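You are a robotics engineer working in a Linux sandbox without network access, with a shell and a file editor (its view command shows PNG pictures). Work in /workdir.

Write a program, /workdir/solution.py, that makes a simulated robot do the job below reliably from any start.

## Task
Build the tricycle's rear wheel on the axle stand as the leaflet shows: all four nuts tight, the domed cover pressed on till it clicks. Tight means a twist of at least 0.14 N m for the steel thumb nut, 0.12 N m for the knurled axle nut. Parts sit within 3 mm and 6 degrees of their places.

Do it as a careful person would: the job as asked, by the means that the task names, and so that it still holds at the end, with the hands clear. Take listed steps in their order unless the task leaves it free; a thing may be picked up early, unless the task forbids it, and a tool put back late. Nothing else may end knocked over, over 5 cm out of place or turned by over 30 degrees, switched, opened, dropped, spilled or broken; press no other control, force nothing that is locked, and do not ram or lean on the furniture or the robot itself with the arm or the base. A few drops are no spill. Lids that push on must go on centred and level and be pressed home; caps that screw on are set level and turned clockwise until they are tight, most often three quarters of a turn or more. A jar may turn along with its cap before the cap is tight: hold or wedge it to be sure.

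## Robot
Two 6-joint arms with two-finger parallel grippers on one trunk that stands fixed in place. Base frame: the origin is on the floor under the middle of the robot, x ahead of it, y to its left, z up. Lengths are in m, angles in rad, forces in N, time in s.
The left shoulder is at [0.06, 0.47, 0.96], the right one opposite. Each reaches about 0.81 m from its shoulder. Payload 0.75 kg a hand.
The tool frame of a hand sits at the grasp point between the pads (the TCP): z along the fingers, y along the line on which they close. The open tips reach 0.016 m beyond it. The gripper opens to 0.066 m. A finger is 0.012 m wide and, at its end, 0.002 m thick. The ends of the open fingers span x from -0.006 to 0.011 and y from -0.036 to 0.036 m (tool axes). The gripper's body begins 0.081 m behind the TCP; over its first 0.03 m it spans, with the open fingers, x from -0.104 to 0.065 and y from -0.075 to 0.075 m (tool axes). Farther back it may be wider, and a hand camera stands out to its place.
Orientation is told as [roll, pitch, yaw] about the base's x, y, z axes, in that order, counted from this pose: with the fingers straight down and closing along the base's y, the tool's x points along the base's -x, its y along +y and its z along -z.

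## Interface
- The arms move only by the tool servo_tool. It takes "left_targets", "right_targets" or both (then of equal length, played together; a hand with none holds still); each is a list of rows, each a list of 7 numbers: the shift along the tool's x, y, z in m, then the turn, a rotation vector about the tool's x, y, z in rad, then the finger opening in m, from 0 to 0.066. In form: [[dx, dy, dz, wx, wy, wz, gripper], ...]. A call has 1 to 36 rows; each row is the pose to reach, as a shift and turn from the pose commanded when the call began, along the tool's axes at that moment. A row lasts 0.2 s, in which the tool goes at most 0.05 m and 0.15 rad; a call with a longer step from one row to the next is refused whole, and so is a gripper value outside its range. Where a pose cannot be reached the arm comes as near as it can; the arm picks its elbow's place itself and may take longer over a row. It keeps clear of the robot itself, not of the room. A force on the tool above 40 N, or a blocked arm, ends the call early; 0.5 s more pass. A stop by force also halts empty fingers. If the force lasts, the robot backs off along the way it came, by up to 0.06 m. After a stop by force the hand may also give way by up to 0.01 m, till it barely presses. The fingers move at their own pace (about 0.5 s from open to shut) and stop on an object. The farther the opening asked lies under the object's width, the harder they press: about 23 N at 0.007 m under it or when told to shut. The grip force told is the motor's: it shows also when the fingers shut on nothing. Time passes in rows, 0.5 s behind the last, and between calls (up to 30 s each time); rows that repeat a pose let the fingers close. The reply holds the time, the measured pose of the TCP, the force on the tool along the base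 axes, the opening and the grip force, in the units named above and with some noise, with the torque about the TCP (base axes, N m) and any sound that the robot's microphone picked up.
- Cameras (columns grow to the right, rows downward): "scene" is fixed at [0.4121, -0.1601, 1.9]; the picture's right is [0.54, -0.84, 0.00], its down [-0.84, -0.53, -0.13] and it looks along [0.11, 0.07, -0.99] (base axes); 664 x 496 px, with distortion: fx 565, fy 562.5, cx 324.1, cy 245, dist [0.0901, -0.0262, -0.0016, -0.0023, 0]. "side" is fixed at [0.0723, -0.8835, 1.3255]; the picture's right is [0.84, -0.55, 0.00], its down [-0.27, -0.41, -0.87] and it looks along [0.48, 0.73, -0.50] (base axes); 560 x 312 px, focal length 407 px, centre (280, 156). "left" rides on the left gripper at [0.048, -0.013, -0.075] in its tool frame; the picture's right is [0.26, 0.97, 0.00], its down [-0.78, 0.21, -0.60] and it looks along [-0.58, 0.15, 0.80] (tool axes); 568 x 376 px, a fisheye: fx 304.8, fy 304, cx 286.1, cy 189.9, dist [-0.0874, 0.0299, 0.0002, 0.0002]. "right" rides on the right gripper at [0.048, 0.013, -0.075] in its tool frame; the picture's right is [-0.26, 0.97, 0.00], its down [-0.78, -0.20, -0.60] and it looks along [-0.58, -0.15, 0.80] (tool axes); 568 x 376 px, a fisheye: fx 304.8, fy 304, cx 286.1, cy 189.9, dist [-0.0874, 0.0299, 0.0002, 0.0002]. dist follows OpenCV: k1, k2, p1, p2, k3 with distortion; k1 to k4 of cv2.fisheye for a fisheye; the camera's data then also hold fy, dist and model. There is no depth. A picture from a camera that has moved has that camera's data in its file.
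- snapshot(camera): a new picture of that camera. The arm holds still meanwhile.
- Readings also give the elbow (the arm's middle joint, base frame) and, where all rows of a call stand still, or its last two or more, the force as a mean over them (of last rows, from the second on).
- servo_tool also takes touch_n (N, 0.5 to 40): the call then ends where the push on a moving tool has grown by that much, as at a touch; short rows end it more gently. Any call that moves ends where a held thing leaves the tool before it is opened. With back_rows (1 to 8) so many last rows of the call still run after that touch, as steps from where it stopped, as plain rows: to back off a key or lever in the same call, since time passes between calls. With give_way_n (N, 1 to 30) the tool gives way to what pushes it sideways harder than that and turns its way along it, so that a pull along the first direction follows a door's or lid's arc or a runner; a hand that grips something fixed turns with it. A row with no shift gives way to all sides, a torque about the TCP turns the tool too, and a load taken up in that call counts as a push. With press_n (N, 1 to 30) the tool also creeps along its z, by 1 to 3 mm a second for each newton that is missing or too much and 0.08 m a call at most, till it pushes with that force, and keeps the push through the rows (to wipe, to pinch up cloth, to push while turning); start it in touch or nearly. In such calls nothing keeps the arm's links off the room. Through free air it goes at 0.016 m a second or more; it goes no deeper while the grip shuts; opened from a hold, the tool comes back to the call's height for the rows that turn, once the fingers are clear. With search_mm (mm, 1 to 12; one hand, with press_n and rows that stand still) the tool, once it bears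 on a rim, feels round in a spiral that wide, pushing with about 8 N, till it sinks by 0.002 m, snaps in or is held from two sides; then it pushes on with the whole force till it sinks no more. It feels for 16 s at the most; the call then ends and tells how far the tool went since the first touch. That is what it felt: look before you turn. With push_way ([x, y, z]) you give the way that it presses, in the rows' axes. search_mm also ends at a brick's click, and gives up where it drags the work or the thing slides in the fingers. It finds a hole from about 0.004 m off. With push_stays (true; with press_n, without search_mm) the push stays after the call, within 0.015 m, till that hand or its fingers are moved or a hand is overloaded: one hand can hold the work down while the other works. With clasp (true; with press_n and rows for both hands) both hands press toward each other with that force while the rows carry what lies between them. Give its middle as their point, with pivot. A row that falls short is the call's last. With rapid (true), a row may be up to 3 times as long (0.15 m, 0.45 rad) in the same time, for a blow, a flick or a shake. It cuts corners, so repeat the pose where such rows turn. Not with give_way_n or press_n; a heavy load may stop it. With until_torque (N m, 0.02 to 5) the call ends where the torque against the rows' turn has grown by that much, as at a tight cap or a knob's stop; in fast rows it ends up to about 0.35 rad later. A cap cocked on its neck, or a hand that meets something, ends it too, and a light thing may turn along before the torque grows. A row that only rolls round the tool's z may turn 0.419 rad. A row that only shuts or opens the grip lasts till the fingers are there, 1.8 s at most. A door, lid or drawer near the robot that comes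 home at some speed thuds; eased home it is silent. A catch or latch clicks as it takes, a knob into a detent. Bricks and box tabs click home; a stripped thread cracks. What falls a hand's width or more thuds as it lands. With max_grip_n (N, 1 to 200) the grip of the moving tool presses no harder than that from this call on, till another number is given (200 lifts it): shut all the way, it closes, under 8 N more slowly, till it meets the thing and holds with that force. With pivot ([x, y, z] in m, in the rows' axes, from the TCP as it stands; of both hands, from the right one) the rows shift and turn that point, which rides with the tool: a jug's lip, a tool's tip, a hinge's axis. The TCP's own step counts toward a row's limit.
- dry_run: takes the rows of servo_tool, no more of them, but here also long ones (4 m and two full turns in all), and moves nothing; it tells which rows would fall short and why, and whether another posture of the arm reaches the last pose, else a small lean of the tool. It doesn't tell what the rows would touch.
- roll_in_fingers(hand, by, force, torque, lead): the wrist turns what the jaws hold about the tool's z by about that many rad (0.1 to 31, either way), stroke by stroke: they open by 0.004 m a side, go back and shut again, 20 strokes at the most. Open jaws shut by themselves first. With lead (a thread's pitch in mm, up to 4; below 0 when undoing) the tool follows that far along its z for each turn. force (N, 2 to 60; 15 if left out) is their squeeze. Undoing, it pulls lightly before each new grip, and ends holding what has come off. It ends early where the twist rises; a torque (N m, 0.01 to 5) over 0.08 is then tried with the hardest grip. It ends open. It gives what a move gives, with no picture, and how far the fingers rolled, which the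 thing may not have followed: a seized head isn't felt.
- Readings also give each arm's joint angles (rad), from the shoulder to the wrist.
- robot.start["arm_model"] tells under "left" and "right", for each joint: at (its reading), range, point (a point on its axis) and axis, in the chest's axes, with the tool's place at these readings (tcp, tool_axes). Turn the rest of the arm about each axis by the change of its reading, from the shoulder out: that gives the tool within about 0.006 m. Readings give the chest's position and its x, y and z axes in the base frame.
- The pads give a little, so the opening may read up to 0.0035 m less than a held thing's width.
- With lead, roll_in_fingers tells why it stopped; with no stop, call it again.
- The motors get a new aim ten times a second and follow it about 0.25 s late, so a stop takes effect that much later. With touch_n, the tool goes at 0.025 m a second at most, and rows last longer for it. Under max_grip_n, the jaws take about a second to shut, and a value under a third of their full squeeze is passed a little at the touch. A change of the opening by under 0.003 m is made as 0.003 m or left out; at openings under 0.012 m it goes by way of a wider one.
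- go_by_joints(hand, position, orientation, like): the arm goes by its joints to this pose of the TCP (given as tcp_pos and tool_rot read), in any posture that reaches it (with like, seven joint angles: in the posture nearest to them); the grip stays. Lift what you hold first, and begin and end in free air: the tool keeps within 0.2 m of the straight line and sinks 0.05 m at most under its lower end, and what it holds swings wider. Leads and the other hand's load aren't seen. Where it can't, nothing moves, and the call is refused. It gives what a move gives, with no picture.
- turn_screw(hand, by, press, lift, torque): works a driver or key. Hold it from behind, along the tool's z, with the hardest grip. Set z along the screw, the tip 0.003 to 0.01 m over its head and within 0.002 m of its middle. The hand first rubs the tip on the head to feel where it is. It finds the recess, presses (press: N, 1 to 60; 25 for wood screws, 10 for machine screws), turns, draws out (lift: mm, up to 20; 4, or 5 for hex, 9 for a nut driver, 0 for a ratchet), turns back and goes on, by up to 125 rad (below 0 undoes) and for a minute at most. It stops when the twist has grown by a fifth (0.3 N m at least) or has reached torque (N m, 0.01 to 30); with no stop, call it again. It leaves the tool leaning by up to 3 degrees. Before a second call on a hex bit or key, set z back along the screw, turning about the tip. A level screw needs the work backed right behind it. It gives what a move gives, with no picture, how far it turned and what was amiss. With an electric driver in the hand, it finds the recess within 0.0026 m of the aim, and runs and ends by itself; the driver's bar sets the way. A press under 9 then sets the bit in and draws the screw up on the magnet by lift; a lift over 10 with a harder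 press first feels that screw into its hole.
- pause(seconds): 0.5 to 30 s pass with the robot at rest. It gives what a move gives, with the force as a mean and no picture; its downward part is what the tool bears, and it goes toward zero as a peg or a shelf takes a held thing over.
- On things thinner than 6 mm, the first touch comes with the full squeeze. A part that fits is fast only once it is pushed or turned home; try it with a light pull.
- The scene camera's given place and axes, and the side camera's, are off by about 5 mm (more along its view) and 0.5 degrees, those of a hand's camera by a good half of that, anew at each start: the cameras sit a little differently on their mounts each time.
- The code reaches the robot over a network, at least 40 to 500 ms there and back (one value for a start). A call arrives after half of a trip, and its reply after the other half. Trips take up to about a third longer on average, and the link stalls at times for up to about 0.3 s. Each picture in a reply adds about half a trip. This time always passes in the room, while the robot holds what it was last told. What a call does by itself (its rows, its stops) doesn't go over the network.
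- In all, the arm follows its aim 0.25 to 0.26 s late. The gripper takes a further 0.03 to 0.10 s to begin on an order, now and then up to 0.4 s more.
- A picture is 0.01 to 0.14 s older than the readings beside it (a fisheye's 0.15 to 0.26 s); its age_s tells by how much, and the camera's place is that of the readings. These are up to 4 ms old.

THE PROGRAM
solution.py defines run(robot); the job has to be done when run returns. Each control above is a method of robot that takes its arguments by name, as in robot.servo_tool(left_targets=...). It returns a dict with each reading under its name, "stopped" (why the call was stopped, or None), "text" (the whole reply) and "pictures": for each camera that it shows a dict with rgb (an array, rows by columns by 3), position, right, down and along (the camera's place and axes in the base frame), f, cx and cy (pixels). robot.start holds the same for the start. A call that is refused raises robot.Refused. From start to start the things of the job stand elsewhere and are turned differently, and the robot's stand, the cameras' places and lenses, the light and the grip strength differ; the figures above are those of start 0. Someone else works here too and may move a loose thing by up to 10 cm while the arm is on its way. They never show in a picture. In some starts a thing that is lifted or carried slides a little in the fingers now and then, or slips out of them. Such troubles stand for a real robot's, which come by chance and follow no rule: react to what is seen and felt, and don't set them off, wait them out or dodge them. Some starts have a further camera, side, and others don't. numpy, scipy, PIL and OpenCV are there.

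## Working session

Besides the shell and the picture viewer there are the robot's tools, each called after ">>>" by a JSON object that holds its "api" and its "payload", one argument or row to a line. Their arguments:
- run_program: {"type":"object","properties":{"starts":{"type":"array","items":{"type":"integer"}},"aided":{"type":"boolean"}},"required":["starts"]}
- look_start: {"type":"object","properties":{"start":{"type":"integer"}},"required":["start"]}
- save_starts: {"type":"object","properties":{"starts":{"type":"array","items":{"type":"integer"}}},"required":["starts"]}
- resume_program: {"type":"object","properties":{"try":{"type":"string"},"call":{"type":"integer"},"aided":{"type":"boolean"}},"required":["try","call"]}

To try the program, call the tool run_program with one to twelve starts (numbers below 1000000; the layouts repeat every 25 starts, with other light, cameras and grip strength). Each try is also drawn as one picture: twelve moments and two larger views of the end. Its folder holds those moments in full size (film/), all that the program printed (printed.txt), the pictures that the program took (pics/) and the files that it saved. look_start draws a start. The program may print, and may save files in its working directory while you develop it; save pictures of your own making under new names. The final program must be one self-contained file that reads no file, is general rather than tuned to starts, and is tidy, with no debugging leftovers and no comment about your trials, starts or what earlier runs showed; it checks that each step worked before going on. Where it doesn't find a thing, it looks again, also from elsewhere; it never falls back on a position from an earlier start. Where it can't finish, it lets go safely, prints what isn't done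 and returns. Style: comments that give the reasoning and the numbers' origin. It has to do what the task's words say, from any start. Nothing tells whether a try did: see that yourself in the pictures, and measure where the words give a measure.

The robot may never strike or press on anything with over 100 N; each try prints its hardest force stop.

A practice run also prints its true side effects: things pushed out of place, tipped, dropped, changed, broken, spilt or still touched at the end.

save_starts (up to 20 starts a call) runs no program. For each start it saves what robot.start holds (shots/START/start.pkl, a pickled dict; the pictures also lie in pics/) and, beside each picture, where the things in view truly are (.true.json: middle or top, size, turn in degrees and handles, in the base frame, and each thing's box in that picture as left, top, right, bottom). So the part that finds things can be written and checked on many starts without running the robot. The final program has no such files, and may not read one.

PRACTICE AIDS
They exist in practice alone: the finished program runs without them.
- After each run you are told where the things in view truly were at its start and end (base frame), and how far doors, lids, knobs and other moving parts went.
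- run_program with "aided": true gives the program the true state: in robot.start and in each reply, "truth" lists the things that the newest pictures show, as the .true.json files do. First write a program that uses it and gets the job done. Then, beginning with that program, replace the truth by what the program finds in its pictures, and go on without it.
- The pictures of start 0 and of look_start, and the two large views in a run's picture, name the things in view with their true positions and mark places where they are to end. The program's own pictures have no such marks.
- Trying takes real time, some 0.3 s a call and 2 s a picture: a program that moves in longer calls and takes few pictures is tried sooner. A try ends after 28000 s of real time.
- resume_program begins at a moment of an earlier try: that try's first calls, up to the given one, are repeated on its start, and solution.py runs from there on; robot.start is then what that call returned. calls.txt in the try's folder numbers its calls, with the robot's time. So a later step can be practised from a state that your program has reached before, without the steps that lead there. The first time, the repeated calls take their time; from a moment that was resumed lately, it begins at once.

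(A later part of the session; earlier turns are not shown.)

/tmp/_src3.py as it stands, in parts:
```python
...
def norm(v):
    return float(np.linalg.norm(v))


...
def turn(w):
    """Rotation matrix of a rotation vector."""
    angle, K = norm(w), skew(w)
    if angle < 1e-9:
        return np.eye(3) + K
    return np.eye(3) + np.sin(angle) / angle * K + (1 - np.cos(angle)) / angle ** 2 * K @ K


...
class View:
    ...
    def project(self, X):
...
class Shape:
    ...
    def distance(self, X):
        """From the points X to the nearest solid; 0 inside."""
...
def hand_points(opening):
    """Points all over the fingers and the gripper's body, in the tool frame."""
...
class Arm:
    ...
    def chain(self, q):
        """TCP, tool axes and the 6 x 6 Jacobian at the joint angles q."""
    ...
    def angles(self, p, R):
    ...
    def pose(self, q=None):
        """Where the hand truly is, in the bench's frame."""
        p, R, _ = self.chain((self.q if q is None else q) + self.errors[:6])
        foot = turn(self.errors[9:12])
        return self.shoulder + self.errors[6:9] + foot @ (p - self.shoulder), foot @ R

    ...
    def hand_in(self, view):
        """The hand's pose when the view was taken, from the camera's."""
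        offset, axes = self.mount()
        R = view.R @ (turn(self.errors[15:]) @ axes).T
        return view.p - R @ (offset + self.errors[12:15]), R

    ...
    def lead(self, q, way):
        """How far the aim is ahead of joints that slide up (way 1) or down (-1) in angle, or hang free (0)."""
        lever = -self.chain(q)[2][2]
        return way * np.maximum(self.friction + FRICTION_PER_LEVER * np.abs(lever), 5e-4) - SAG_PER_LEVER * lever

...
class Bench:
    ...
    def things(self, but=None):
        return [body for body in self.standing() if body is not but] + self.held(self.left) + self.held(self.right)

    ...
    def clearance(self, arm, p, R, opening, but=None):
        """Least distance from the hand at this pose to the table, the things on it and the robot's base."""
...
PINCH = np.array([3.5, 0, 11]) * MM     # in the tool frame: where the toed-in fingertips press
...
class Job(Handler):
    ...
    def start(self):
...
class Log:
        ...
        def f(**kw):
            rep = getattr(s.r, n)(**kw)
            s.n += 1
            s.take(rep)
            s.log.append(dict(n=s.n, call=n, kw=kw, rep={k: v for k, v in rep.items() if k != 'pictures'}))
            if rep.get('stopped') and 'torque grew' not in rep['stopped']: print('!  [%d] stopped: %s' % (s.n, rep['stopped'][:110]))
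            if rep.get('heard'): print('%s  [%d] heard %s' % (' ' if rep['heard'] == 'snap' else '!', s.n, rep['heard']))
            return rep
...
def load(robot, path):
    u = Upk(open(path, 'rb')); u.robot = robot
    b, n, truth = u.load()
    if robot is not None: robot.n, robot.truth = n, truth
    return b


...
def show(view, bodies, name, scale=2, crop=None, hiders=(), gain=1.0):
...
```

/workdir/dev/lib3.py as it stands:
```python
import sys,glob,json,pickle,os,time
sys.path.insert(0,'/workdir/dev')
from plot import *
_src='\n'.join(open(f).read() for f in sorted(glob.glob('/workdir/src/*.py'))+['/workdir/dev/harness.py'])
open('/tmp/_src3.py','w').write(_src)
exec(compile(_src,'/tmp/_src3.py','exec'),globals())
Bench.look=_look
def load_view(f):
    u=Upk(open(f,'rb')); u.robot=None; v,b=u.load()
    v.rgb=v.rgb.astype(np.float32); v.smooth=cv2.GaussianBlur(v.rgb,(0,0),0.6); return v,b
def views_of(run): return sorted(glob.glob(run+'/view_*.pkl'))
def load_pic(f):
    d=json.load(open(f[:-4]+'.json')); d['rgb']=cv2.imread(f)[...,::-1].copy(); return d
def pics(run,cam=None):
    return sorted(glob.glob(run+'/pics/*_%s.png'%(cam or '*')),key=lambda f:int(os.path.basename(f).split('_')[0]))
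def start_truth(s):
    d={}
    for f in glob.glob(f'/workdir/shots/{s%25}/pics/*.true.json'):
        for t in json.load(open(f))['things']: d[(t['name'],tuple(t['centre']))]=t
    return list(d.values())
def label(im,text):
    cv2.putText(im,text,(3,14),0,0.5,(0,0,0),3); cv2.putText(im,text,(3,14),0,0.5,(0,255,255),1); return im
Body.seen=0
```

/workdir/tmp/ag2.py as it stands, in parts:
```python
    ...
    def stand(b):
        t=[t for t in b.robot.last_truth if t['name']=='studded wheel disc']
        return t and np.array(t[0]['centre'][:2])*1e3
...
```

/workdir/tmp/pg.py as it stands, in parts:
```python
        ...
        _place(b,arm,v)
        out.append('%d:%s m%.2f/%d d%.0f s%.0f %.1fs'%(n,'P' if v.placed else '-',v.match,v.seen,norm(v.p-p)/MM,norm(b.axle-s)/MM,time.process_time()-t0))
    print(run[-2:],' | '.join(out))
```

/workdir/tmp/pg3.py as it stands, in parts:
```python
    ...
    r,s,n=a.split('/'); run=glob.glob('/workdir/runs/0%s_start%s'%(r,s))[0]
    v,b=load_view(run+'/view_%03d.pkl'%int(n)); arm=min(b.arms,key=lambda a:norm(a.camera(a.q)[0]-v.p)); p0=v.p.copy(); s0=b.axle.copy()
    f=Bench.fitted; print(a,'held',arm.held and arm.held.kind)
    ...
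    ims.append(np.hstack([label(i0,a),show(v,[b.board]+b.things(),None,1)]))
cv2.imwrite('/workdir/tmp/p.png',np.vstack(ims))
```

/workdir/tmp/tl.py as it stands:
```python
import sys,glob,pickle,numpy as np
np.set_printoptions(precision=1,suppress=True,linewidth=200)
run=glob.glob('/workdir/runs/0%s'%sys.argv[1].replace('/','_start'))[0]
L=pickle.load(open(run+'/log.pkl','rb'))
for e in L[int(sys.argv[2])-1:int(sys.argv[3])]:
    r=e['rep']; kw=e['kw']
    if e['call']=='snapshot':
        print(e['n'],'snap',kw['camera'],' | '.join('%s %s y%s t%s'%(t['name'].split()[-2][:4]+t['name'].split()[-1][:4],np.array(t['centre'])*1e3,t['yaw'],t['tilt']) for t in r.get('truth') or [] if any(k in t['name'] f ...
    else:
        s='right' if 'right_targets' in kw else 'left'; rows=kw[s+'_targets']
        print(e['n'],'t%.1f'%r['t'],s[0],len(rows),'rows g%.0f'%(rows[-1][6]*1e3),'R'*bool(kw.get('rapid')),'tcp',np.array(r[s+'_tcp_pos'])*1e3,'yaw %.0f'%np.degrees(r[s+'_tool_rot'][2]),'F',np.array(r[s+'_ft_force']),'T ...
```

```bash
cd /workdir; cat > tmp/c79.py <<'E'
import sys; sys.path.insert(0,'/workdir/dev')
from lib3 import *
run='/workdir/runs/039_start79'
import glob
print([f[-7:-4] for f in views_of(run) if 465<int(f[-7:-4])<480])
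v,b=load_view(run+'/view_474.pkl')
L=pickle.load(open(run+'/log.pkl','rb'))
e=L[474]; arm=b.right
p0,R0,_=arm.chain(arm.aim)
rows=np.array(e['kw']['right_targets'])
prev=np.zeros(7)
for r in rows:
  for s in (0.5,1):
    x=prev+(r-prev)*s
    q=arm.angles(p0+R0@x[:3],R0@turn(x[3:6])); q=q-arm.lead(q,0)
    p,R=arm.pose(q)
    X=p+hand_points(0.066)@R.T
    print((p-b.axle)*1e3,'c30 %.1f c66 %.1f'%(b.clearance(arm,p,R,0.03)*1e3,b.clearance(arm,p,R,0.066)*1e3), 'stand %.1f'%(b.stand.shape.distance((X-b.stand.p)@b.stand.R).min()*1e3))
  prev=r
print(e['rep']['text'])
E
python3 tmp/c79.py; grep -i -n "moved\|someone\|slid" runs/039_start79/*.txt | grep -v "closed" | head; ls runs/039_start79 | grep -v "view_\|state_"
```

```text
['474', '476', '478']
[-39.5  -5.  111.4] c30 28.6 c66 30.3 stand 30.3
[-37.3   2.4 105.7] c30 22.3 c66 23.4 stand 23.4
[-29.6  20.1 104.4] c30 13.3 c66 5.2 stand 5.2
[-22.   37.7 103. ] c30 19.2 c66 3.4 stand 3.4
[-16.3  56.1 101.2] c30 13.7 c66 12.8 stand 14.4
[-10.7  74.5  99.3] c30 15.7 c66 8.8 stand 23.3
[-7.1 93.3 97.1] c30 16.1 c66 12.4 stand 16.1
[ -3.5 112.2  94.8] c30 25.2 c66 16.6 stand 16.6
[ -2.1 131.2  92.2] c30 37.4 c66 27.9 stand 27.9
[ -0.7 150.3  89.5] c30 52.0 c66 41.3 stand 41.3
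[ -1.4 169.3  86.5] c30 66.1 c66 55.2 stand 55.2
[ -2.1 188.3  83.5] c30 70.9 c66 68.7 stand 68.7
[ -5.  207.1  80.2] c30 67.6 c66 67.1 stand 79.3
[ -7.8 225.8  76.9] c30 64.3 c66 63.8 stand 89.8
[-12.8 244.   73.4] c30 60.8 c66 60.4 stand 102.2
[-17.7 262.2  69.9] c30 57.3 c66 56.9 stand 116.2
[-24.7 279.6  66.2] c30 53.6 c66 53.4 stand 130.4
[-31.7 297.1  62.5] c30 48.2 c66 46.2 stand 142.9
[-35.  303.7  61. ] c30 44.8 c66 44.6 stand 147.7
[-38.3 310.4  59.5] c30 42.1 c66 44.0 stand 152.7
[-40.1 313.7  58.7] c30 41.2 c66 44.1 stand 155.2
[-41.9 317.   58. ] c30 40.4 c66 44.5 stand 157.8
[-41.9 317.   58. ] c30 40.4 c66 44.5 stand 157.8
[-41.9 317.   58. ] c30 40.4 c66 44.5 stand 157.8
[-41.9 317.   58. ] c30 40.4 c66 44.5 stand 157.8
[-41.9 317.   58. ] c30 40.4 c66 44.5 stand 157.8
t: 1029.9
left_tcp_pos: [0.2374, 0.3281, 0.9782]
left_tool_rot: [-0.05, -0.007, -0.251]
left_ft_force: [0.8, 1.2, 0.6]
left_mean force: [-0.08, -0.14, 0.01]
left_torque: [0.01, 0.01, -0.01]
left_gripper_width: 0.066
left_gripper_force: 0.0
left_joint angles: [0.635, -0.417, 0.0, 2.26, 0.047, 1.274, 0.372]
left_elbow: [0.006, 0.5101, 1.2581]
right_tcp_pos: [0.4511, 0.0664, 0.8114]
right_tool_rot: [-0.033, -0.445, 0.717]
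right_ft_force: [-4.3, -8.2, 1.4]
right_mean force: [-5.11, -8.6, 0.85]
right_torque: [-0.06, 0.06, 0.05]
right_gripper_width: 0.066
right_gripper_force: 0.1
right_joint angles: [0.984, 1.049, 0.0, 0.744, -0.182, 0.934, 0.351]
right_elbow: [0.2203, -0.2291, 1.058]
right joints allow a turn about the tool's z of: [2.618, -3.316]
chest position: [-0.0001, 0.0, 0.9601]
chest axes: [[1.0, 0.0, 0.0], [0.0, 1.0, 0.0], [0.0, 0.0, 1.0]]
runs/039_start79/out.txt:17: [58]   slide_on [ 0.   0.3 25. ] tilt [0.  0.3 0.1]
runs/039_start79/out.txt:34: [86]   slide_on [-0.2 -0.8 36.4] tilt [-0.   0.1 -0. ]
runs/039_start79/out.txt:48: [114]   slide_on [ 0.  -0.1 40.6] tilt [-0.  -0.1  0. ]
runs/039_start79/out.txt:62: [142]   slide_on [-0.   1.  50.8] tilt [-0.  -0.2  0. ]
runs/039_start79/out.txt:75: [168]   slide_on [-0.8 -0.3 58.4] tilt [ 0.   0.2 -0.1]
runs/039_start79/out.txt:107: [274]   slide_on [-0.7 -0.1 57.2] tilt [-0.2  0.2  0.2]
runs/039_start79/out.txt:140: [388]   slide_on [ 0.3 -0.1 57.7] tilt [-0.2  0.  -0.3]
runs/039_start79/out.txt:171: [496]   slide_on [ 0.2 -0.  55. ] tilt [ 0.1  0.  -0.1]
calls.txt
film
film.png
log.pkl
out.txt
pics
printed.txt
solution.py
start.pkl
```

```bash
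cd /workdir; cat > tmp/moved.py <<'E'
import glob,pickle,numpy as np,sys
np.set_printoptions(precision=0,suppress=True)
for run in sorted(glob.glob('/workdir/runs/03[5-9]_*')):
    try: L=pickle.load(open(run+'/log.pkl','rb')); S=pickle.load(open(run+'/start.pkl','rb'))
    except Exception as e: continue
    last={}
    def key(t): return t.get('id') or t['name']
    out=[]
    seq=[(0,S)]+[(e['n'],e['rep']) for e in L]
    for n,rep in seq:
        T=rep.get('truth') or []
        for t in T:
            if 'thumb' in t['name'] or 'leaflet' in t['name']: continue
            c=np.array(t['centre'])*1e3; k=t['name']
            if k in last:
                n0,c0=last[k]; d=c-c0
                if np.hypot(*d[:2])>12 and abs(d[2])<10 and c[2]<775 : out.append('%s[%d-%d]%s'%(k.split()[-2][:4]+k.split()[-1][:5],n0,n,d))
            last[k]=(n,c)
    print(run[-11:],len(L),' '.join(out))
E
python3 tmp/moved.py | cut -c1-260
```

```text
/035_start0 894 
/036_start0 115 
037_start51 749 
037_start52 806 
037_start54 735 axlenut[713-714][-15.   3.  -4.] axlenut[734-735][-1. 20.  0.]
037_start57 837 
037_start60 736 axlecolla[14-15][-69. -26.   0.] axlecolla[28-29][  25. -276.   -7.]
037_start61 18 
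037_start62 721 axlenut[589-590][ 18. -56.   0.]
037_start63 506 axlecolla[25-26][-162. -259.   -8.]
037_start65 806 
037_start66 761 
037_start68 698 
037_start72 834 
038_start54 128 
039_start53 804 axlecolla[24-25][ -63. -299.   -5.] solityre[121-122][-17. -25.   0.]
039_start57 778 
039_start58 889 axlecolla[14-15][-38. -45.   0.]
039_start63 675 axlecolla[29-30][-163. -255.   -7.]
039_start64 487 axlecolla[23-24][ -43. -299.   -5.]
039_start65 785 wheebush[548-549][62. 15.  0.]
039_start69 754 
039_start71 755 
039_start73 808 
039_start79 917 
039_start86 758 
039_start93 888 
```

```bash
cd /workdir; grep -n "state 06" -A75 runs/039_start63/out.txt | cut -c1-180 | head -90
```

```text
172:== state 06 at call 515, t=1165, cpu=83
173-   real 43 min
174- [515] turn wheel from -28 by -42
175-      settle 2 [ 1.3 -1.1  0.4] [ 0.1 -0.4 -0. ]
176- [522]   closed 18.6 of 19.8 32.3 moved [-0.3 -0.1  0.2]
177- [523]   glide   az 34 -> -11 (-11) [2.2 0.3 0.8] Tz 0.14 w 18.6 t 1182.8
178- [527]   now at -73
179- [529] pick thumb nut right at [-237.1 -207.8   11.6] tilt 180 slant 140 az 16 seat ease 0.00
180- [537]   closed 18.9 of 19.8 32.0 moved [ 0.6 -0.9 -0.1]
181- [539]   hold m 0.72/0.68 n 115 shift [0.5 0.2 2.1] turn [-1.2  0.5  0. ] w 18.9 est-true [-0.9  0.6  1.6] z 20.3 tilt 179 yaw -45.0
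182- [539] set down right
183- [541]   hold m 0.58/0.50 n 115 shift [0.6 0.1 0. ] turn [0.  0.1 0.3] w 18.9 est-true [0.  2.1 0.5] z 16.3 tilt 90 yaw -171.0
184- [548] pick thumb nut right at [ -45.6 -354.2    9.8] tilt 90 slant 50 az -81 seat ease 0.66
185-      settle 1 [-0.7  0.8  1.7] [ 0.3 -0.1 -0.2]
186- [555]   closed 18.5 of 19.8 31.8 moved [-0.3 -0.4  0.7]
187- [557]   hold m 0.66/0.60 n 106 shift [-1.4 -0.3 -0.4] turn [-0.2 -1.6  0.7] w 18.5 est-true [-0.6  0.3 -1. ] z 28.3 tilt 90 yaw -171.0
188- [557] put on thumb nut ease 0.69 angle 47
189- [559] stand shifted [ 0.3 -1.6  0. ] match 0.56/0.50
190- [559]   hold m 0.75/0.70 n 106 shift [-0.2 -0.   0.2] turn [-0.8  0.5 -0. ] w 18.5 est-true [-0.7  1.2 -0.7] z 111.3 tilt 2 yaw -18.0
191- [564] stand shifted [-0.4 -1.4  0. ] match 0.52/0.43
192- [564]   hold m 0.64/0.57 n 107 shift [-0.6  0.   0.2] turn [-0.1 -0.3 -0. ] w 18.5 est-true [-1.3  0.5 -0. ] z 72.3 tilt 1 yaw -18.0
193- [570]   hold m 0.45/0.25 n 108 shift [ 3.2  0.3 -2.7] turn [ 1.6 12.4 -0. ] w 18.5 est-true [-1.2  2.9 -2.4] z 66.3 tilt 2 yaw -19.0
194- [574]   hold m 0.59/0.42 n 107 shift [ 1.9 -0.2 -0.2] turn [-0.8  0.1  0. ] w 18.5 est-true [-0.8  5.4 -0.9] z 66.3 tilt 11 yaw -19.0
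195- [577]   line_up [ 0.5  0.1 66.7] tilt [-0.2  0.1  0. ]
196- [579]   wiggle [-0.  -2.7 61.4] tilt [-0.7 -0.1 -0.1]
197- [581]   wiggle [-0.7 -3.  60.8] tilt [-0.7 -0.5 -0.1]
198- [582]   slide_on [-1.7 -3.1 59.6] tilt [-0.3 -0.3 -0.4]
199- [583]   hold m 0.61/0.39 n 88 shift [-0.   0.2  0. ] turn [ 0.2 -0.2 -0. ] w 18.5 est-true [-1.7  4.  -0.6] z 59.3 tilt 12 yaw -19.0
200- [584]   glide   az 82 -> 67 (67) [1.1 0.3 3.2] Tz 0.08 w 18.5 t 1319.4
201- [588]   gauge None
202- [590] stand shifted [1.3 1.4 0. ] match 0.59/0.58
203- [590]   gauge None
204- [638] survey: missing 0
205- [652] survey: missing 0
206- [668] survey: missing 0
207-Stopped: the thumb nut is nowhere to be seen. Not done: thumb nut, bush, washer, axle nut, cover.
208-settles 111 mean tries 1.47 err pct [1.1 1.9 3.2]
209-  truth studded disc [-0.2  1.  52.3] tilt 0 z 36.3
210-  truth tyre [-0.2  1.  50.3] tilt 0 z 39.3
211-  truth drilled disc [ 0.8  1.  58.3] tilt 0 z 50.3
212-  truth bush [-197.2  242.     9.3] tilt 0 z 0.3
213-  truth washer [-150.2  231.    10.3] tilt 0 z 8.3
214-  truth thumb nut [41.8 15.  63.3] tilt 0 z 53.3
215-  truth thumb nut [-33.2  29.   63.3] tilt 0 z 53.3
216-  truth thumb nut [  0.8 -74.   74.3] tilt 113 z 59.3
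217-  truth axle nut [-212.2  183.     1.3] tilt 26 z -10.7
218-  truth cover [-151.2   98.    10.3] tilt 0 z 0.3
219-  truth board [-40.2   1.    3.3] tilt 0 z -8.7
220-!end: calls 675 t=1586 cpu=168
```

```bash
cd /workdir; python3 tmp/tl.py 39/63 560 586 xxxx | cut -c1-170; cat > tmp/vz.py <<'E'
import sys; sys.path.insert(0,'/workdir/dev')
from lib3 import *
run=glob.glob('/workdir/runs/0%s'%sys.argv[1].replace('/','_start'))[0]
ims=[]
for n in sys.argv[2:]:
    raw=n.endswith('r'); n=n.rstrip('r')
    v,b=load_view(run+'/view_%03d.pkl'%int(n))
    p,R=b.right.hand_in(v); c=v.project(p+R@PINCH)
    im=show(v,[] if raw else b.things(),None,2.5,(c[0]-80,c[1]-90,c[0]+80,c[1]+60))
    ims.append(label(cv2.resize(im,(400,375)),'%s m%.2f'%(n,v.match)))
while len(ims)%3: ims.append(0*ims[0])
cv2.imwrite('/workdir/tmp/p.png',np.vstack([np.hstack(ims[i:i+3]) for i in range(0,len(ims),3)]))
E
python3 tmp/vz.py 39/63 564 570 574 570r 574r 583r
```

```text
560 t1271.8 r 10 rows g0  tcp [ 567.2 -192.   831.1] yaw 87 F [-1.8 -0.8 -0.4] Tz 0.00 w 18.5  
561 t1273.4 r 3 rows g0  tcp [ 569.3 -192.7  832. ] yaw 87 F [-1.7 -0.6 -1.5] Tz 0.08 w 18.5  
562 t1275.0 r 3 rows g0  tcp [ 570.9 -191.5  834.2] yaw 87 F [-0.7 -0.9 -2. ] Tz -0.01 w 18.5  
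563 t1276.5 r 3 rows g0  tcp [ 570.1 -191.5  834.7] yaw 87 F [ 3.9  0.5 -2.1] Tz -0.04 w 18.5  
564 snap right 
565 t1279.4 r 3 rows g0  tcp [ 569.7 -192.7  829.3] yaw 86 F [ 0.3 -0.2  1.8] Tz 0.05 w 18.5  
566 t1281.0 r 3 rows g0  tcp [ 569.7 -192.9  829.6] yaw 86 F [ 6.9  0.4 -2.6] Tz 0.03 w 18.5  
567 t1282.5 r 3 rows g0  tcp [ 571.2 -191.9  832.8] yaw 87 F [-5.9 -2.8  0.3] Tz -0.03 w 18.5  
568 t1284.1 r 3 rows g0  tcp [ 571.  -191.9  832.6] yaw 87 F [ 3.5 -0.1 -0.4] Tz 0.01 w 18.5  
569 t1285.7 r 3 rows g0  tcp [ 570.1 -192.7  829.2] yaw 86 F [ 3.9  0.6 -2.9] Tz 0.03 w 18.5  
570 snap right 
571 t1289.5 r 7 rows g0  tcp [ 565.3 -193.7  829.5] yaw 89 F [-0.1  0.1  0.6] Tz -0.03 w 18.5  
572 t1291.1 r 3 rows g0  tcp [ 563.9 -195.1  827.3] yaw 88 F [ 3.2  1.2 -2.6] Tz -0.02 w 18.5  
573 t1292.7 r 3 rows g0  tcp [ 565.5 -194.9  829.6] yaw 88 F [-1.9  0.4 -1.8] Tz -0.06 w 18.5  
574 snap right 
575 t1296.8 r 3 rows g0  tcp [ 566.4 -196.5  830.2] yaw 88 F [-3.8 -0.3  2.3] Tz -0.03 w 18.5  
576 t1298.4 r 3 rows g0  tcp [ 565.8 -197.   829.7] yaw 88 F [-0.5  0.5  0.3] Tz -0.05 w 18.5  
577 t1299.9 r 3 rows g0  tcp [ 565.5 -197.2  829.6] yaw 88 F [-1.4  0.4 -0.9] Tz -0.03 w 18.5  
578 t1302.2 r 7 rows g0  tcp [ 567.9 -197.   824.5] yaw 89 F [-4.3 -1.9  5.1] Tz -0.02 w 18.5  
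579 t1306.9 r 18 rows g0  tcp [ 567.8 -197.9  824.3] yaw 89 F [-1.9 -1.2  1.5] Tz 0.02 w 18.5  
580 t1308.6 r 4 rows g0  tcp [ 567.8 -197.9  824. ] yaw 89 F [ 1.1 -0.8  2.5] Tz 0.04 w 18.5  
581 t1313.2 r 18 rows g0  tcp [ 568.  -198.7  823.6] yaw 89 F [ 2.  -0.3  1.3] Tz 0.04 w 18.5  
582 t1315.0 r 4 rows g0  tcp [ 568.1 -199.6  822.5] yaw 88 F [-3.2 -1.4  4.9] Tz 0.00 w 18.5  
583 snap right 
584 t1319.4 r 6 rows g0  tcp [ 564.9 -190.4  827.4] yaw 76 F [ 5.2  0.5 -2.4] Tz 0.08 w 18.5  
585 t1321.2 r 4 rows g0  tcp [ 565.  -190.3  827.6] yaw 76 F [-0.6 -0.4 -1.2] Tz -0.02 w 18.5  
586 t1322.4 r 1 rows g30  tcp [ 565.2 -190.3  827.8] yaw 76 F [-0.8 -0.4 -0.1] Tz -0.01 w 29.5  
```

View /workdir/tmp/p.png

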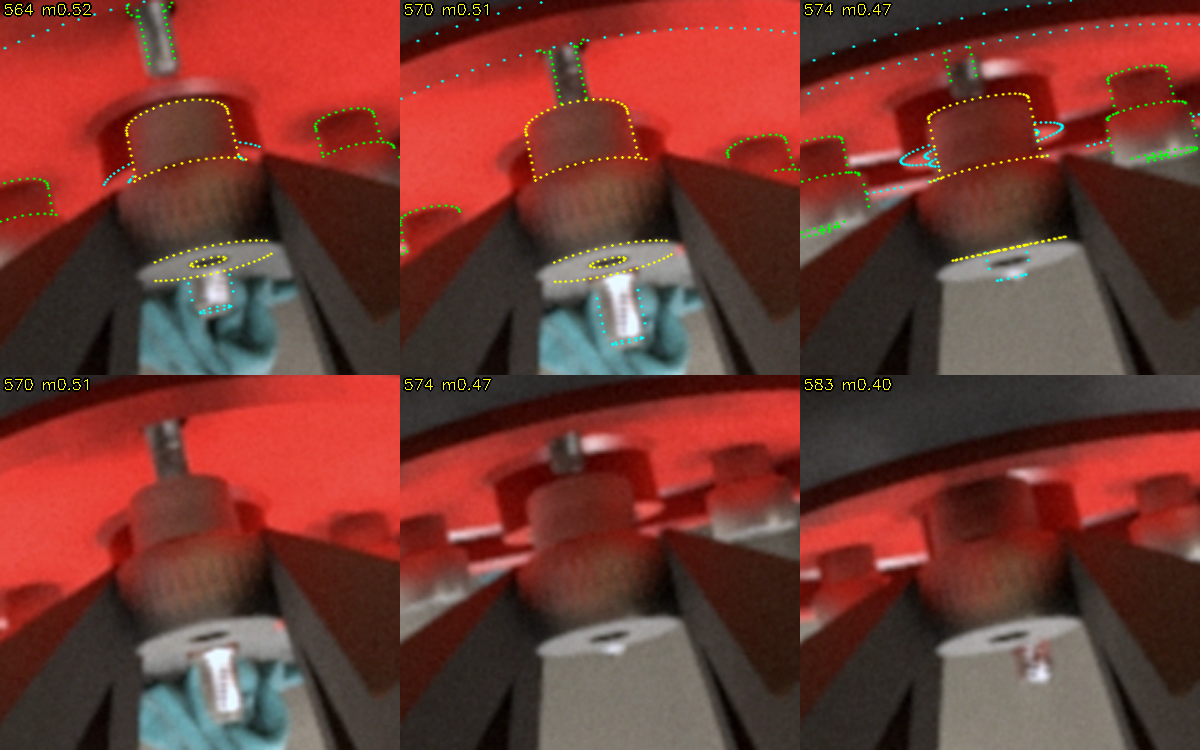

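```bash
cd /workdir; grep -h "Trying\|Stopped\|Left for" runs/03[79]_*/out.txt | cut -c1-90 | sort | uniq -c | sort -rn | head -30; grep -h "hold m" runs/039_*/out.txt | wc -l; grep "hold m" runs/03[79]_*/out.txt | python3 -c "
import sys,re,numpy as np
for l in sys.stdin:
    m=re.search(r'shift \[(.*?)\] turn \[(.*?)\]',l); s=np.array(m.group(1).split(),float); t=np.array(m.group(2).split(),float)
    mm=re.search(r'hold m ([\d.]+)/([\d.-]+)',l)
    if np.linalg.norm(s)>2.5 or np.linalg.norm(t)>3.5 or float(mm.group(1))<0.5: print(l[5:].strip().replace('/out.txt:','')[:175])
"
```

```text
      8 Trying again: the axle nut is not between the fingers.
      7 Trying again: the cover is not where it was seen.
      4 Trying again: the axle nut is not where it was seen.
      3 Trying again: the thumb nut is not between the fingers.
      2 Trying again: stopped in row 6 (right hand): the held thing left the tool; the commanded p
      2 Stopped: the thumb nut is nowhere to be seen. Not done: thumb nut, bush, washer, axle nut,
      1 Trying again: the tyre would not go on.
      1 Trying again: the tyre is not where it was seen.
      1 Trying again: the collar is not where it was seen.
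      1 Trying again: stopped in row 5 (right hand): the held thing left the tool; the commanded p
      1 Trying again: stopped in row 2 (right hand): the held thing left the tool; the commanded p
      1 Trying again: stopped in row 12 (right hand): the held thing left the tool; the commanded 
      1 Trying again: neither hand can get at the bush.
      1 Stopped: the tyre is nowhere to be seen. Not done: tyre, drilled disc, thumb nut, thumb nu
      1 Stopped: the bush is nowhere to be seen. Not done: bush, washer, axle nut, cover.
      1 Stopped: row 9 steps farther than a row can; nothing moved. Not done: axle nut, cover.
      1 Stopped: neither hand can get at the collar. Not done: collar, studded disc, tyre, drilled
723
037_start51 [58]   hold m 0.43/0.30 n 78 shift [-1.2 -0.7  0.7] turn [-1.5 -0.9 -0. ] w 20.4 est-true [ 0.6 -1.2  0.5] z 24.3 tilt 2 yaw -59.0
037_start51 [549]   hold m 0.46/0.44 n 130 shift [0.7 0.6 0.5] turn [-0.7  0.3  0. ] w 24.8 est-true [-0.4  0.5 -0.8] z 34.3 tilt 0 yaw -70.0
037_start51 [583]   hold m 0.69/0.54 n 89 shift [-0.4 -0.5  1.1] turn [-2.  -5.1  0. ] w 24.1 est-true [ 0.1  1.4 -1.1] z 60.3 tilt 2 yaw -110.0
037_start51 [623]   hold m 0.76/0.55 n 104 shift [-1.   0.  -1.4] turn [-0.1 -3.3  2.2] w 20.7 est-true [-2.3 -0.5 -0.2] z 18.3 tilt 90 yaw -94.0
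037_start52 [88]   hold m 0.42/0.30 n 317 shift [-1.1  0.1  0.1] turn [-0.4  5.1 -0.1] w 20.9 est-true [-0.5 -0.5 -0.2] z 59.3 tilt 7 yaw -95.0
037_start52 [657]   hold m 0.78/0.69 n 170 shift [ 3.4  0.6 -0.2] turn [ 0.3  1.3 -0. ] w 37.0 est-true [-0.9 -0.5  0. ] z 30.3 tilt 0 yaw -48.0
037_start52 [659]   hold m 0.67/0.65 n 175 shift [ 1.2 -0.3 -1.5] turn [-0.   3.9 -0. ] w 37.0 est-true [-0.9 -0.1 -0.6] z 103.3 tilt 3 yaw -95.0
037_start54 [25]   hold m 0.51/0.47 n 161 shift [ 2.4 -0.1 -1. ] turn [ 0.4 -0.9  0. ] w 36.7 est-true [ 0.4 -0.5 -1.4] z 23.3 tilt 16 yaw -25.0
037_start54 [56]   hold m 0.44/0.36 n 77 shift [-0.6 -0.1  0.3] turn [-0.1 -0.2 -0. ] w 20.2 est-true [-0.7  0.8  0.1] z 25.3 tilt 1 yaw 154.0
037_start54 [284]   hold m 0.47/0.42 n 83 shift [ 0.2 -0.1 -0.6] turn [-0.8  0.9  0. ] w 18.5 est-true [ 0.1 -1.  -1.3] z 31.3 tilt 0 yaw 69.0
037_start57 [64]   hold m 0.46/0.36 n 90 shift [-1.1 -0.1 -0. ] turn [ 0.6 -0.3  0. ] w 20.2 est-true [-0.4 -1.3 -0. ] z 25.3 tilt 1 yaw -29.0
037_start57 [165]   hold m 0.66/0.52 n 58 shift [-1.3 -0.8 -3.3] turn [0.7 4.4 0. ] w 18.5 est-true [-5.5  2.5 14.6] z 36.3 tilt 9 yaw 118.0
037_start57 [167]   hold m 0.41/0.20 n 68 shift [-1.4 -0.1 -1.2] turn [-0.4  4.3 -0.4] w 18.8 est-true [-8.1  5.2 26.4] z 34.3 tilt 19 yaw 127.0
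037_start57 [173]   hold m 0.49/0.40 n 81 shift [ 1.  -0.1 -4.5] turn [-0.1  5.3  0.8] w 17.6 est-true [-3.7  0.3  5. ] z 37.3 tilt 6 yaw 128.0
037_start57 [225]   hold m 0.62/0.57 n 256 shift [-0.6  0.1  0.1] turn [-0.3  4.8 -0. ] w 30.5 est-true [ 0.5  0.1 -0.3] z 45.3 tilt 4 yaw 128.0
037_start60 [68]   hold m 0.34/0.32 n 79 shift [0. 0. 0.] turn [0. 0. 0.] w 20.0 est-true [-0.  -0.4  0.3] z 24.3 tilt 2 yaw -79.0
037_start60 [127]   hold m 0.89/0.85 n 105 shift [ 3.3  0.  -1. ] turn [-0.5 -1.5  0.8] w 18.0 est-true [-0.1 -0.7 -0.5] z 119.3 tilt 1 yaw 139.0
037_start60 [529]   hold m 0.77/0.61 n 141 shift [-2.   0.5  3.4] turn [  0.8 -14.1  -0. ] w 24.5 est-true [-1.6  0.2 -0.1] z 24.3 tilt 2 yaw -141.0
037_start60 [579]   hold m 0.68/0.61 n 177 shift [ 2.7 -0.6 -0.4] turn [-0.8  0.1  0. ] w 37.0 est-true [-0.9  1.4 -1.2] z 35.3 tilt 1 yaw -84.0
037_start62 [156]   hold m 0.44/0.35 n 89 shift [-0.  -0.1 -0.4] turn [ 0.1 -0.2  0. ] w 18.7 est-true [0.5 1.1 0.2] z 31.3 tilt 0 yaw -131.0
037_start63 [61]   hold m 0.46/0.37 n 75 shift [-0.6  0.2  0.4] turn [-0.4 -0.  -0. ] w 20.8 est-true [ 0.6 -0.1 -0.1] z 24.3 tilt 1 yaw -164.0
037_start63 [422]   hold m 0.70/0.66 n 114 shift [0.  0.2 2.6] turn [-1.6  0.7  0. ] w 18.9 est-true [-0.5  1.7  1.9] z 23.3 tilt 180 yaw -45.0
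037_start65 [62]   hold m 0.39/0.34 n 96 shift [0. 0. 0.] turn [0. 0. 0.] w 20.6 est-true [ 0.3  0.4 -0. ] z 24.3 tilt 2 yaw 93.0
037_start65 [91]   hold m 0.52/0.42 n 306 shift [-1.   0.   0.1] turn [ 0.3  6.2 -1.6] w 21.0 est-true [ 0.6 -0.4 -0. ] z 60.3 tilt 5 yaw -73.0
037_start65 [136]   hold m 0.89/0.83 n 95 shift [-0.9 -1.9 -3.1] turn [-0.9  4.7  0.4] w 18.4 est-true [ 1.4 -0.1  0.9] z 120.3 tilt 4 yaw -123.0
037_start65 [138]   hold m 0.88/0.78 n 118 shift [-1.6  0.1 -7.1] turn [-0.7 -0.6  0.7] w 17.6 est-true [ 0.1 -0.1 -0.4] z 91.3 tilt 1 yaw -139.0
037_start65 [189]   hold m 0.38/0.32 n 271 shift [0. 0. 0.] turn [0. 0. 0.] w 30.6 est-true [ 0.3  0.8 -0.1] z 47.3 tilt 2 yaw 45.0
037_start65 [626]   hold m 0.69/0.67 n 192 shift [ 3.1 -0.  -0.4] turn [ 0.2  0.7 -0. ] w 37.0 est-true [-1.6  7.  -1.9] z 30.3 tilt 0 yaw -65.0
037_start66 [23]   hold m 0.59/0.50 n 109 shift [ 0.6 -0.3 -0.3] turn [ 1.2 -3.8 -0. ] w 20.3 est-true [-0.9  0.9  1.2] z 31.3 tilt 0 yaw 128.0
037_start66 [64]   hold m 0.46/0.32 n 76 shift [-0.3 -0.2  0.1] turn [-0.3 -0.2 -0. ] w 20.3 est-true [ 0.6 -0.3 -0. ] z 25.3 tilt 1 yaw 93.0
037_start66 [94]   hold m 0.47/0.39 n 307 shift [-1.5 -0.1  0.4] turn [-0.3  5.1  0.1] w 20.9 est-true [-0.7 -0.9  0.4] z 60.3 tilt 6 yaw -125.0
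037_start66 [113]   hold m 0.84/0.81 n 141 shift [-1.8  0.5 -8.9] turn [ 1.6 -0.6 -1.1] w 17.7 est-true [ 0.3  0.8 -0.5] z 15.3 tilt 2 yaw 0.0
037_start66 [128]   hold m 0.84/0.81 n 115 shift [ 2.6 -0.5 -0. ] turn [0.1 0.3 0.8] w 18.3 est-true [ 0.1 -1.2 -0.5] z 125.3 tilt 0 yaw -58.0
037_start66 [537]   hold m 0.44/0.42 n 112 shift [0.8 0.2 1.6] turn [ 1.2 -1.4  0. ] w 24.4 est-true [-0.9 -0.3 -0.1] z 35.3 tilt 1 yaw -165.0
037_start66 [609]   hold m 0.73/0.69 n 176 shift [ 2.7 -0.5  0.3] turn [-0.5 -0.  -0. ] w 37.1 est-true [-1.3 -1.1 -1.5] z 31.3 tilt 0 yaw -159.0
037_start68 [49]   hold m 0.69/0.60 n 106 shift [-1.5 -0.6  1.5] turn [-1.   3.4  0. ] w 20.8 est-true [-1.2  0.5  0.6] z 32.3 tilt 0 yaw 93.0
037_start68 [86]   hold m 0.48/0.35 n 75 shift [-1.3 -0.7  0.7] turn [-2.3 -0.7 -0. ] w 20.3 est-true [ 1.4 -1.2  0.6] z 24.3 tilt 2 yaw 110.0
037_start68 [168]   hold m 0.60/0.58 n 357 shift [-0.2  0.  -5.8] turn [-0.   0.2  0.1] w 31.2 est-true [-0.3 -0.3  0.1] z 100.3 tilt 0 yaw -56.0
037_start72 [45]   hold m 0.75/0.72 n 112 shift [-4.3  0.   3.2] turn [ 1.9 -1.2  0. ] w 20.1 est-true [ 0.1 -0.3  1.1] z 30.3 tilt 1 yaw -5.0
037_start72 [95]   hold m 0.52/0.49 n 325 shift [-0.6  0.1 -2.6] turn [ 0.1 -0.3 -0.7] w 20.7 est-true [ 0.7 -1.3 -0.2] z 92.3 tilt 1 yaw -77.0
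039_start53 [47]   hold m 0.83/0.77 n 103 shift [-2.5 -0.3  3.4] turn [-1.1 -1.2 -0. ] w 20.4 est-true [-3.6  0.1  3. ] z 31.3 tilt 1 yaw -62.0
039_start53 [63]   hold m 0.83/0.80 n 103 shift [-0.2 -0.   0.1] turn [0.9 4.5 0. ] w 20.0 est-true [-0.8  1.5  0.7] z 91.3 tilt 5 yaw -75.0
039_start53 [114]   hold m 0.47/0.40 n 314 shift [-1.7 -0.1 -0.3] turn [0.  5.6 0.4] w 21.6 est-true [-1.7  1.9 -1.7] z 59.3 tilt 6 yaw 61.0
039_start57 [57]   hold m 0.47/0.39 n 83 shift [-0.7  0.2  0.3] turn [-0.2  0.2  0. ] w 20.2 est-true [-0.5 -0.8  0.4] z 24.3 tilt 2 yaw -104.0
039_start57 [104]   hold m 0.49/0.13 n 98 shift [-1.3  0.8 -0.8] turn [-0.2 -0.3  0.1] w 17.9 est-true [ 0.7  0.7 -1.5] z 23.3 tilt 1 yaw 172.0
039_start57 [648]   hold m 0.83/0.51 n 109 shift [ 2.1 -0.1 -1.2] turn [-5.3  4.4 -0.1] w 20.7 est-true [-0.5  0.6 -0.6] z 21.3 tilt 17 yaw 86.0
039_start63 [71]   hold m 0.43/0.34 n 73 shift [-0.3  0.1  0.1] turn [-0.8 -0.5 -0. ] w 20.5 est-true [ 0.4 -0.2 -0.3] z 24.3 tilt 1 yaw -176.0
039_start63 [159]   hold m 0.71/0.61 n 61 shift [-2.2 -0.7  1.4] turn [-0.2  0.9 -0.6] w 17.5 est-true [ 1.6 -0.2 -3.2] z 43.3 tilt 1 yaw -18.0
039_start63 [570]   hold m 0.45/0.25 n 108 shift [ 3.2  0.3 -2.7] turn [ 1.6 12.4 -0. ] w 18.5 est-true [-1.2  2.9 -2.4] z 66.3 tilt 2 yaw -19.0
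039_start64 [45]   hold m 0.84/0.82 n 112 shift [-1.8  0.1  1.8] turn [-1.4 -0.7  0. ] w 20.7 est-true [-0.8  0.7  1.4] z 28.3 tilt 2 yaw -128.0
039_start64 [113]   hold m 0.88/0.86 n 110 shift [-1.7  0.9 -3.4] turn [ 0.8 -1.3 -0.4] w 17.7 est-true [-1.5  0.6 -0.2] z 17.3 tilt 1 yaw -50.0
039_start64 [134]   hold m 0.73/0.63 n 118 shift [-0.6 -0.  -6.2] turn [-1.4  0.8  0.8] w 17.7 est-true [-1.7  0.2 -0.1] z 90.3 tilt 2 yaw -124.0
039_start64 [173]   hold m 0.34/0.21 n 194 shift [0. 0. 0.] turn [0. 0. 0.] w 19.5 est-true [-0.  -3.1 16. ] z 36.3 tilt 9 yaw -126.0
039_start65 [70]   hold m 0.47/0.39 n 91 shift [-1.3  0.2  0.6] turn [-0.3  0.6 -0. ] w 20.6 est-true [-0.8 -0.4  0.3] z 25.3 tilt 2 yaw 78.0
039_start65 [131]   hold m 0.51/0.31 n 80 shift [-2.3 -0.8 -1.3] turn [-0.7  1.5 -0.5] w 18.4 est-true [1.3 0.4 2.1] z 118.3 tilt 3 yaw -124.0
039_start65 [133]   hold m 0.72/0.58 n 104 shift [-0.8  0.2 -7.3] turn [-1.4 -3.   0.5] w 17.6 est-true [0.4 0.1 0.1] z 87.3 tilt 4 yaw -140.0
039_start69 [79]   hold m 0.48/0.45 n 320 shift [-0.2  0.   0.1] turn [ 0.1 -0.5  0.1] w 21.6 est-true [ 0.4 -1.4  0.3] z 26.3 tilt 0 yaw -90.0
039_start69 [94]   hold m 0.51/0.46 n 320 shift [-0.6  0.   0.6] turn [ 0.1  5.3 -0.3] w 21.6 est-true [-0.6 -1.2  0.8] z 59.3 tilt 6 yaw -111.0
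039_start69 [122]   hold m 0.64/0.32 n 163 shift [-2.  -1.6 -4.1] turn [-0.1  1.8  0.3] w 18.5 est-true [ 1.2 -0.3 -2.1] z 117.3 tilt 3 yaw -124.0
039_start69 [166]   hold m 0.54/0.52 n 324 shift [-0.7  0.1 -0.1] turn [0.3 5.4 0.7] w 30.7 est-true [-0.4  0.3 -0.2] z 44.3 tilt 4 yaw 13.0
039_start69 [520]   hold m 0.46/0.40 n 132 shift [0.1 0.1 0.1] turn [ 0.6 -0.9  0. ] w 23.9 est-true [-0.1 -0.6 -0.6] z 18.3 tilt 1 yaw -98.0
039_start69 [614]   hold m 0.47/0.44 n 107 shift [ 0.7  0.5 -1.2] turn [ 2.4  0.9 -0. ] w 20.9 est-true [-1.5 -1.1 -1.4] z 21.3 tilt 0 yaw -125.0
039_start71 [207]   hold m 0.74/0.55 n 109 shift [-1.1  0.1  0.6] turn [0.8 6.7 0. ] w 18.4 est-true [-0.4 -0.1  0.4] z 57.3 tilt 7 yaw -9.0
039_start71 [549]   hold m 0.45/0.39 n 122 shift [ 0.1 -0.  -0.3] turn [-0.9  0.3  0. ] w 24.8 est-true [-0.7 -0.6 -1.1] z 32.3 tilt 0 yaw -125.0
039_start73 [44]   hold m 0.70/0.66 n 97 shift [-0.3  0.3 -0.4] turn [1.  4.7 0. ] w 20.9 est-true [-0.9  0.   1.4] z 103.3 tilt 1 yaw -64.0
039_start73 [62]   hold m 0.53/0.51 n 91 shift [ 1.1 -0.6  0.2] turn [ 0.7 14.3  0. ] w 20.1 est-true [ 0.6 -1.   0.5] z 78.3 tilt 18 yaw -74.0
039_start73 [95]   hold m 0.48/0.46 n 322 shift [-0.8  0.3  0.1] turn [-0.5  4.6  1.3] w 20.9 est-true [ 0.6 -1.1  1. ] z 62.3 tilt 5 yaw -47.0
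039_start73 [193]   hold m 0.39/0.33 n 344 shift [0. 0. 0.] turn [0. 0. 0.] w 30.8 est-true [-2.9  1.3  0.4] z 54.3 tilt 2 yaw -41.0
039_start73 [680]   hold m 0.79/0.65 n 92 shift [ 0.6 -0.6  1.4] turn [-4.2 -1.4  0.2] w 20.5 est-true [-0.7 -2.6  1.2] z 18.3 tilt 23 yaw 131.0
039_start73 [788]   hold m 0.80/0.75 n 152 shift [ 2.6 -0.8 -1.1] turn [-0.  -0.4  0. ] w 36.9 est-true [-1.3 -3.7 -1.4] z 29.3 tilt 0 yaw 67.0
039_start79 [24]   hold m 0.49/0.43 n 161 shift [ 1.8 -0.  -1.1] turn [-1.4  0.3  0.1] w 36.8 est-true [ 1.2 -1.1 -1.4] z 23.3 tilt 16 yaw -26.0
039_start79 [59]   hold m 0.48/0.44 n 81 shift [-1.  -0.   0.4] turn [-0.   0.1 -0. ] w 20.4 est-true [-0.4  1.4  0. ] z 25.3 tilt 2 yaw 149.0
039_start79 [380]   hold m 0.46/0.44 n 84 shift [ 0.2  0.1 -0.7] turn [ 0.1  0.4 -0. ] w 18.6 est-true [-0.2 -0.4 -1.4] z 32.3 tilt 0 yaw 69.0
039_start93 [501]   hold m 0.48/0.45 n 90 shift [-0.  -0.1  0.1] turn [-0.9  2.5  0. ] w 19.0 est-true [-0.5  2.  -1.2] z 61.3 tilt 4 yaw 120.0
039_start93 [600]   hold m 0.49/0.45 n 109 shift [0.8 0.2 0.6] turn [ 1.1 -0.2  0. ] w 24.4 est-true [-0.6 -0.2 -0.6] z 24.3 tilt 0 yaw 17.0
039_start93 [663]   hold m 0.56/0.45 n 172 shift [ 1.4  0.2 -1.5] turn [ 0.  -3.8  0. ] w 38.9 est-true [ 0.4  0.8 -1.6] z 76.3 tilt 1 yaw -118.0
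```

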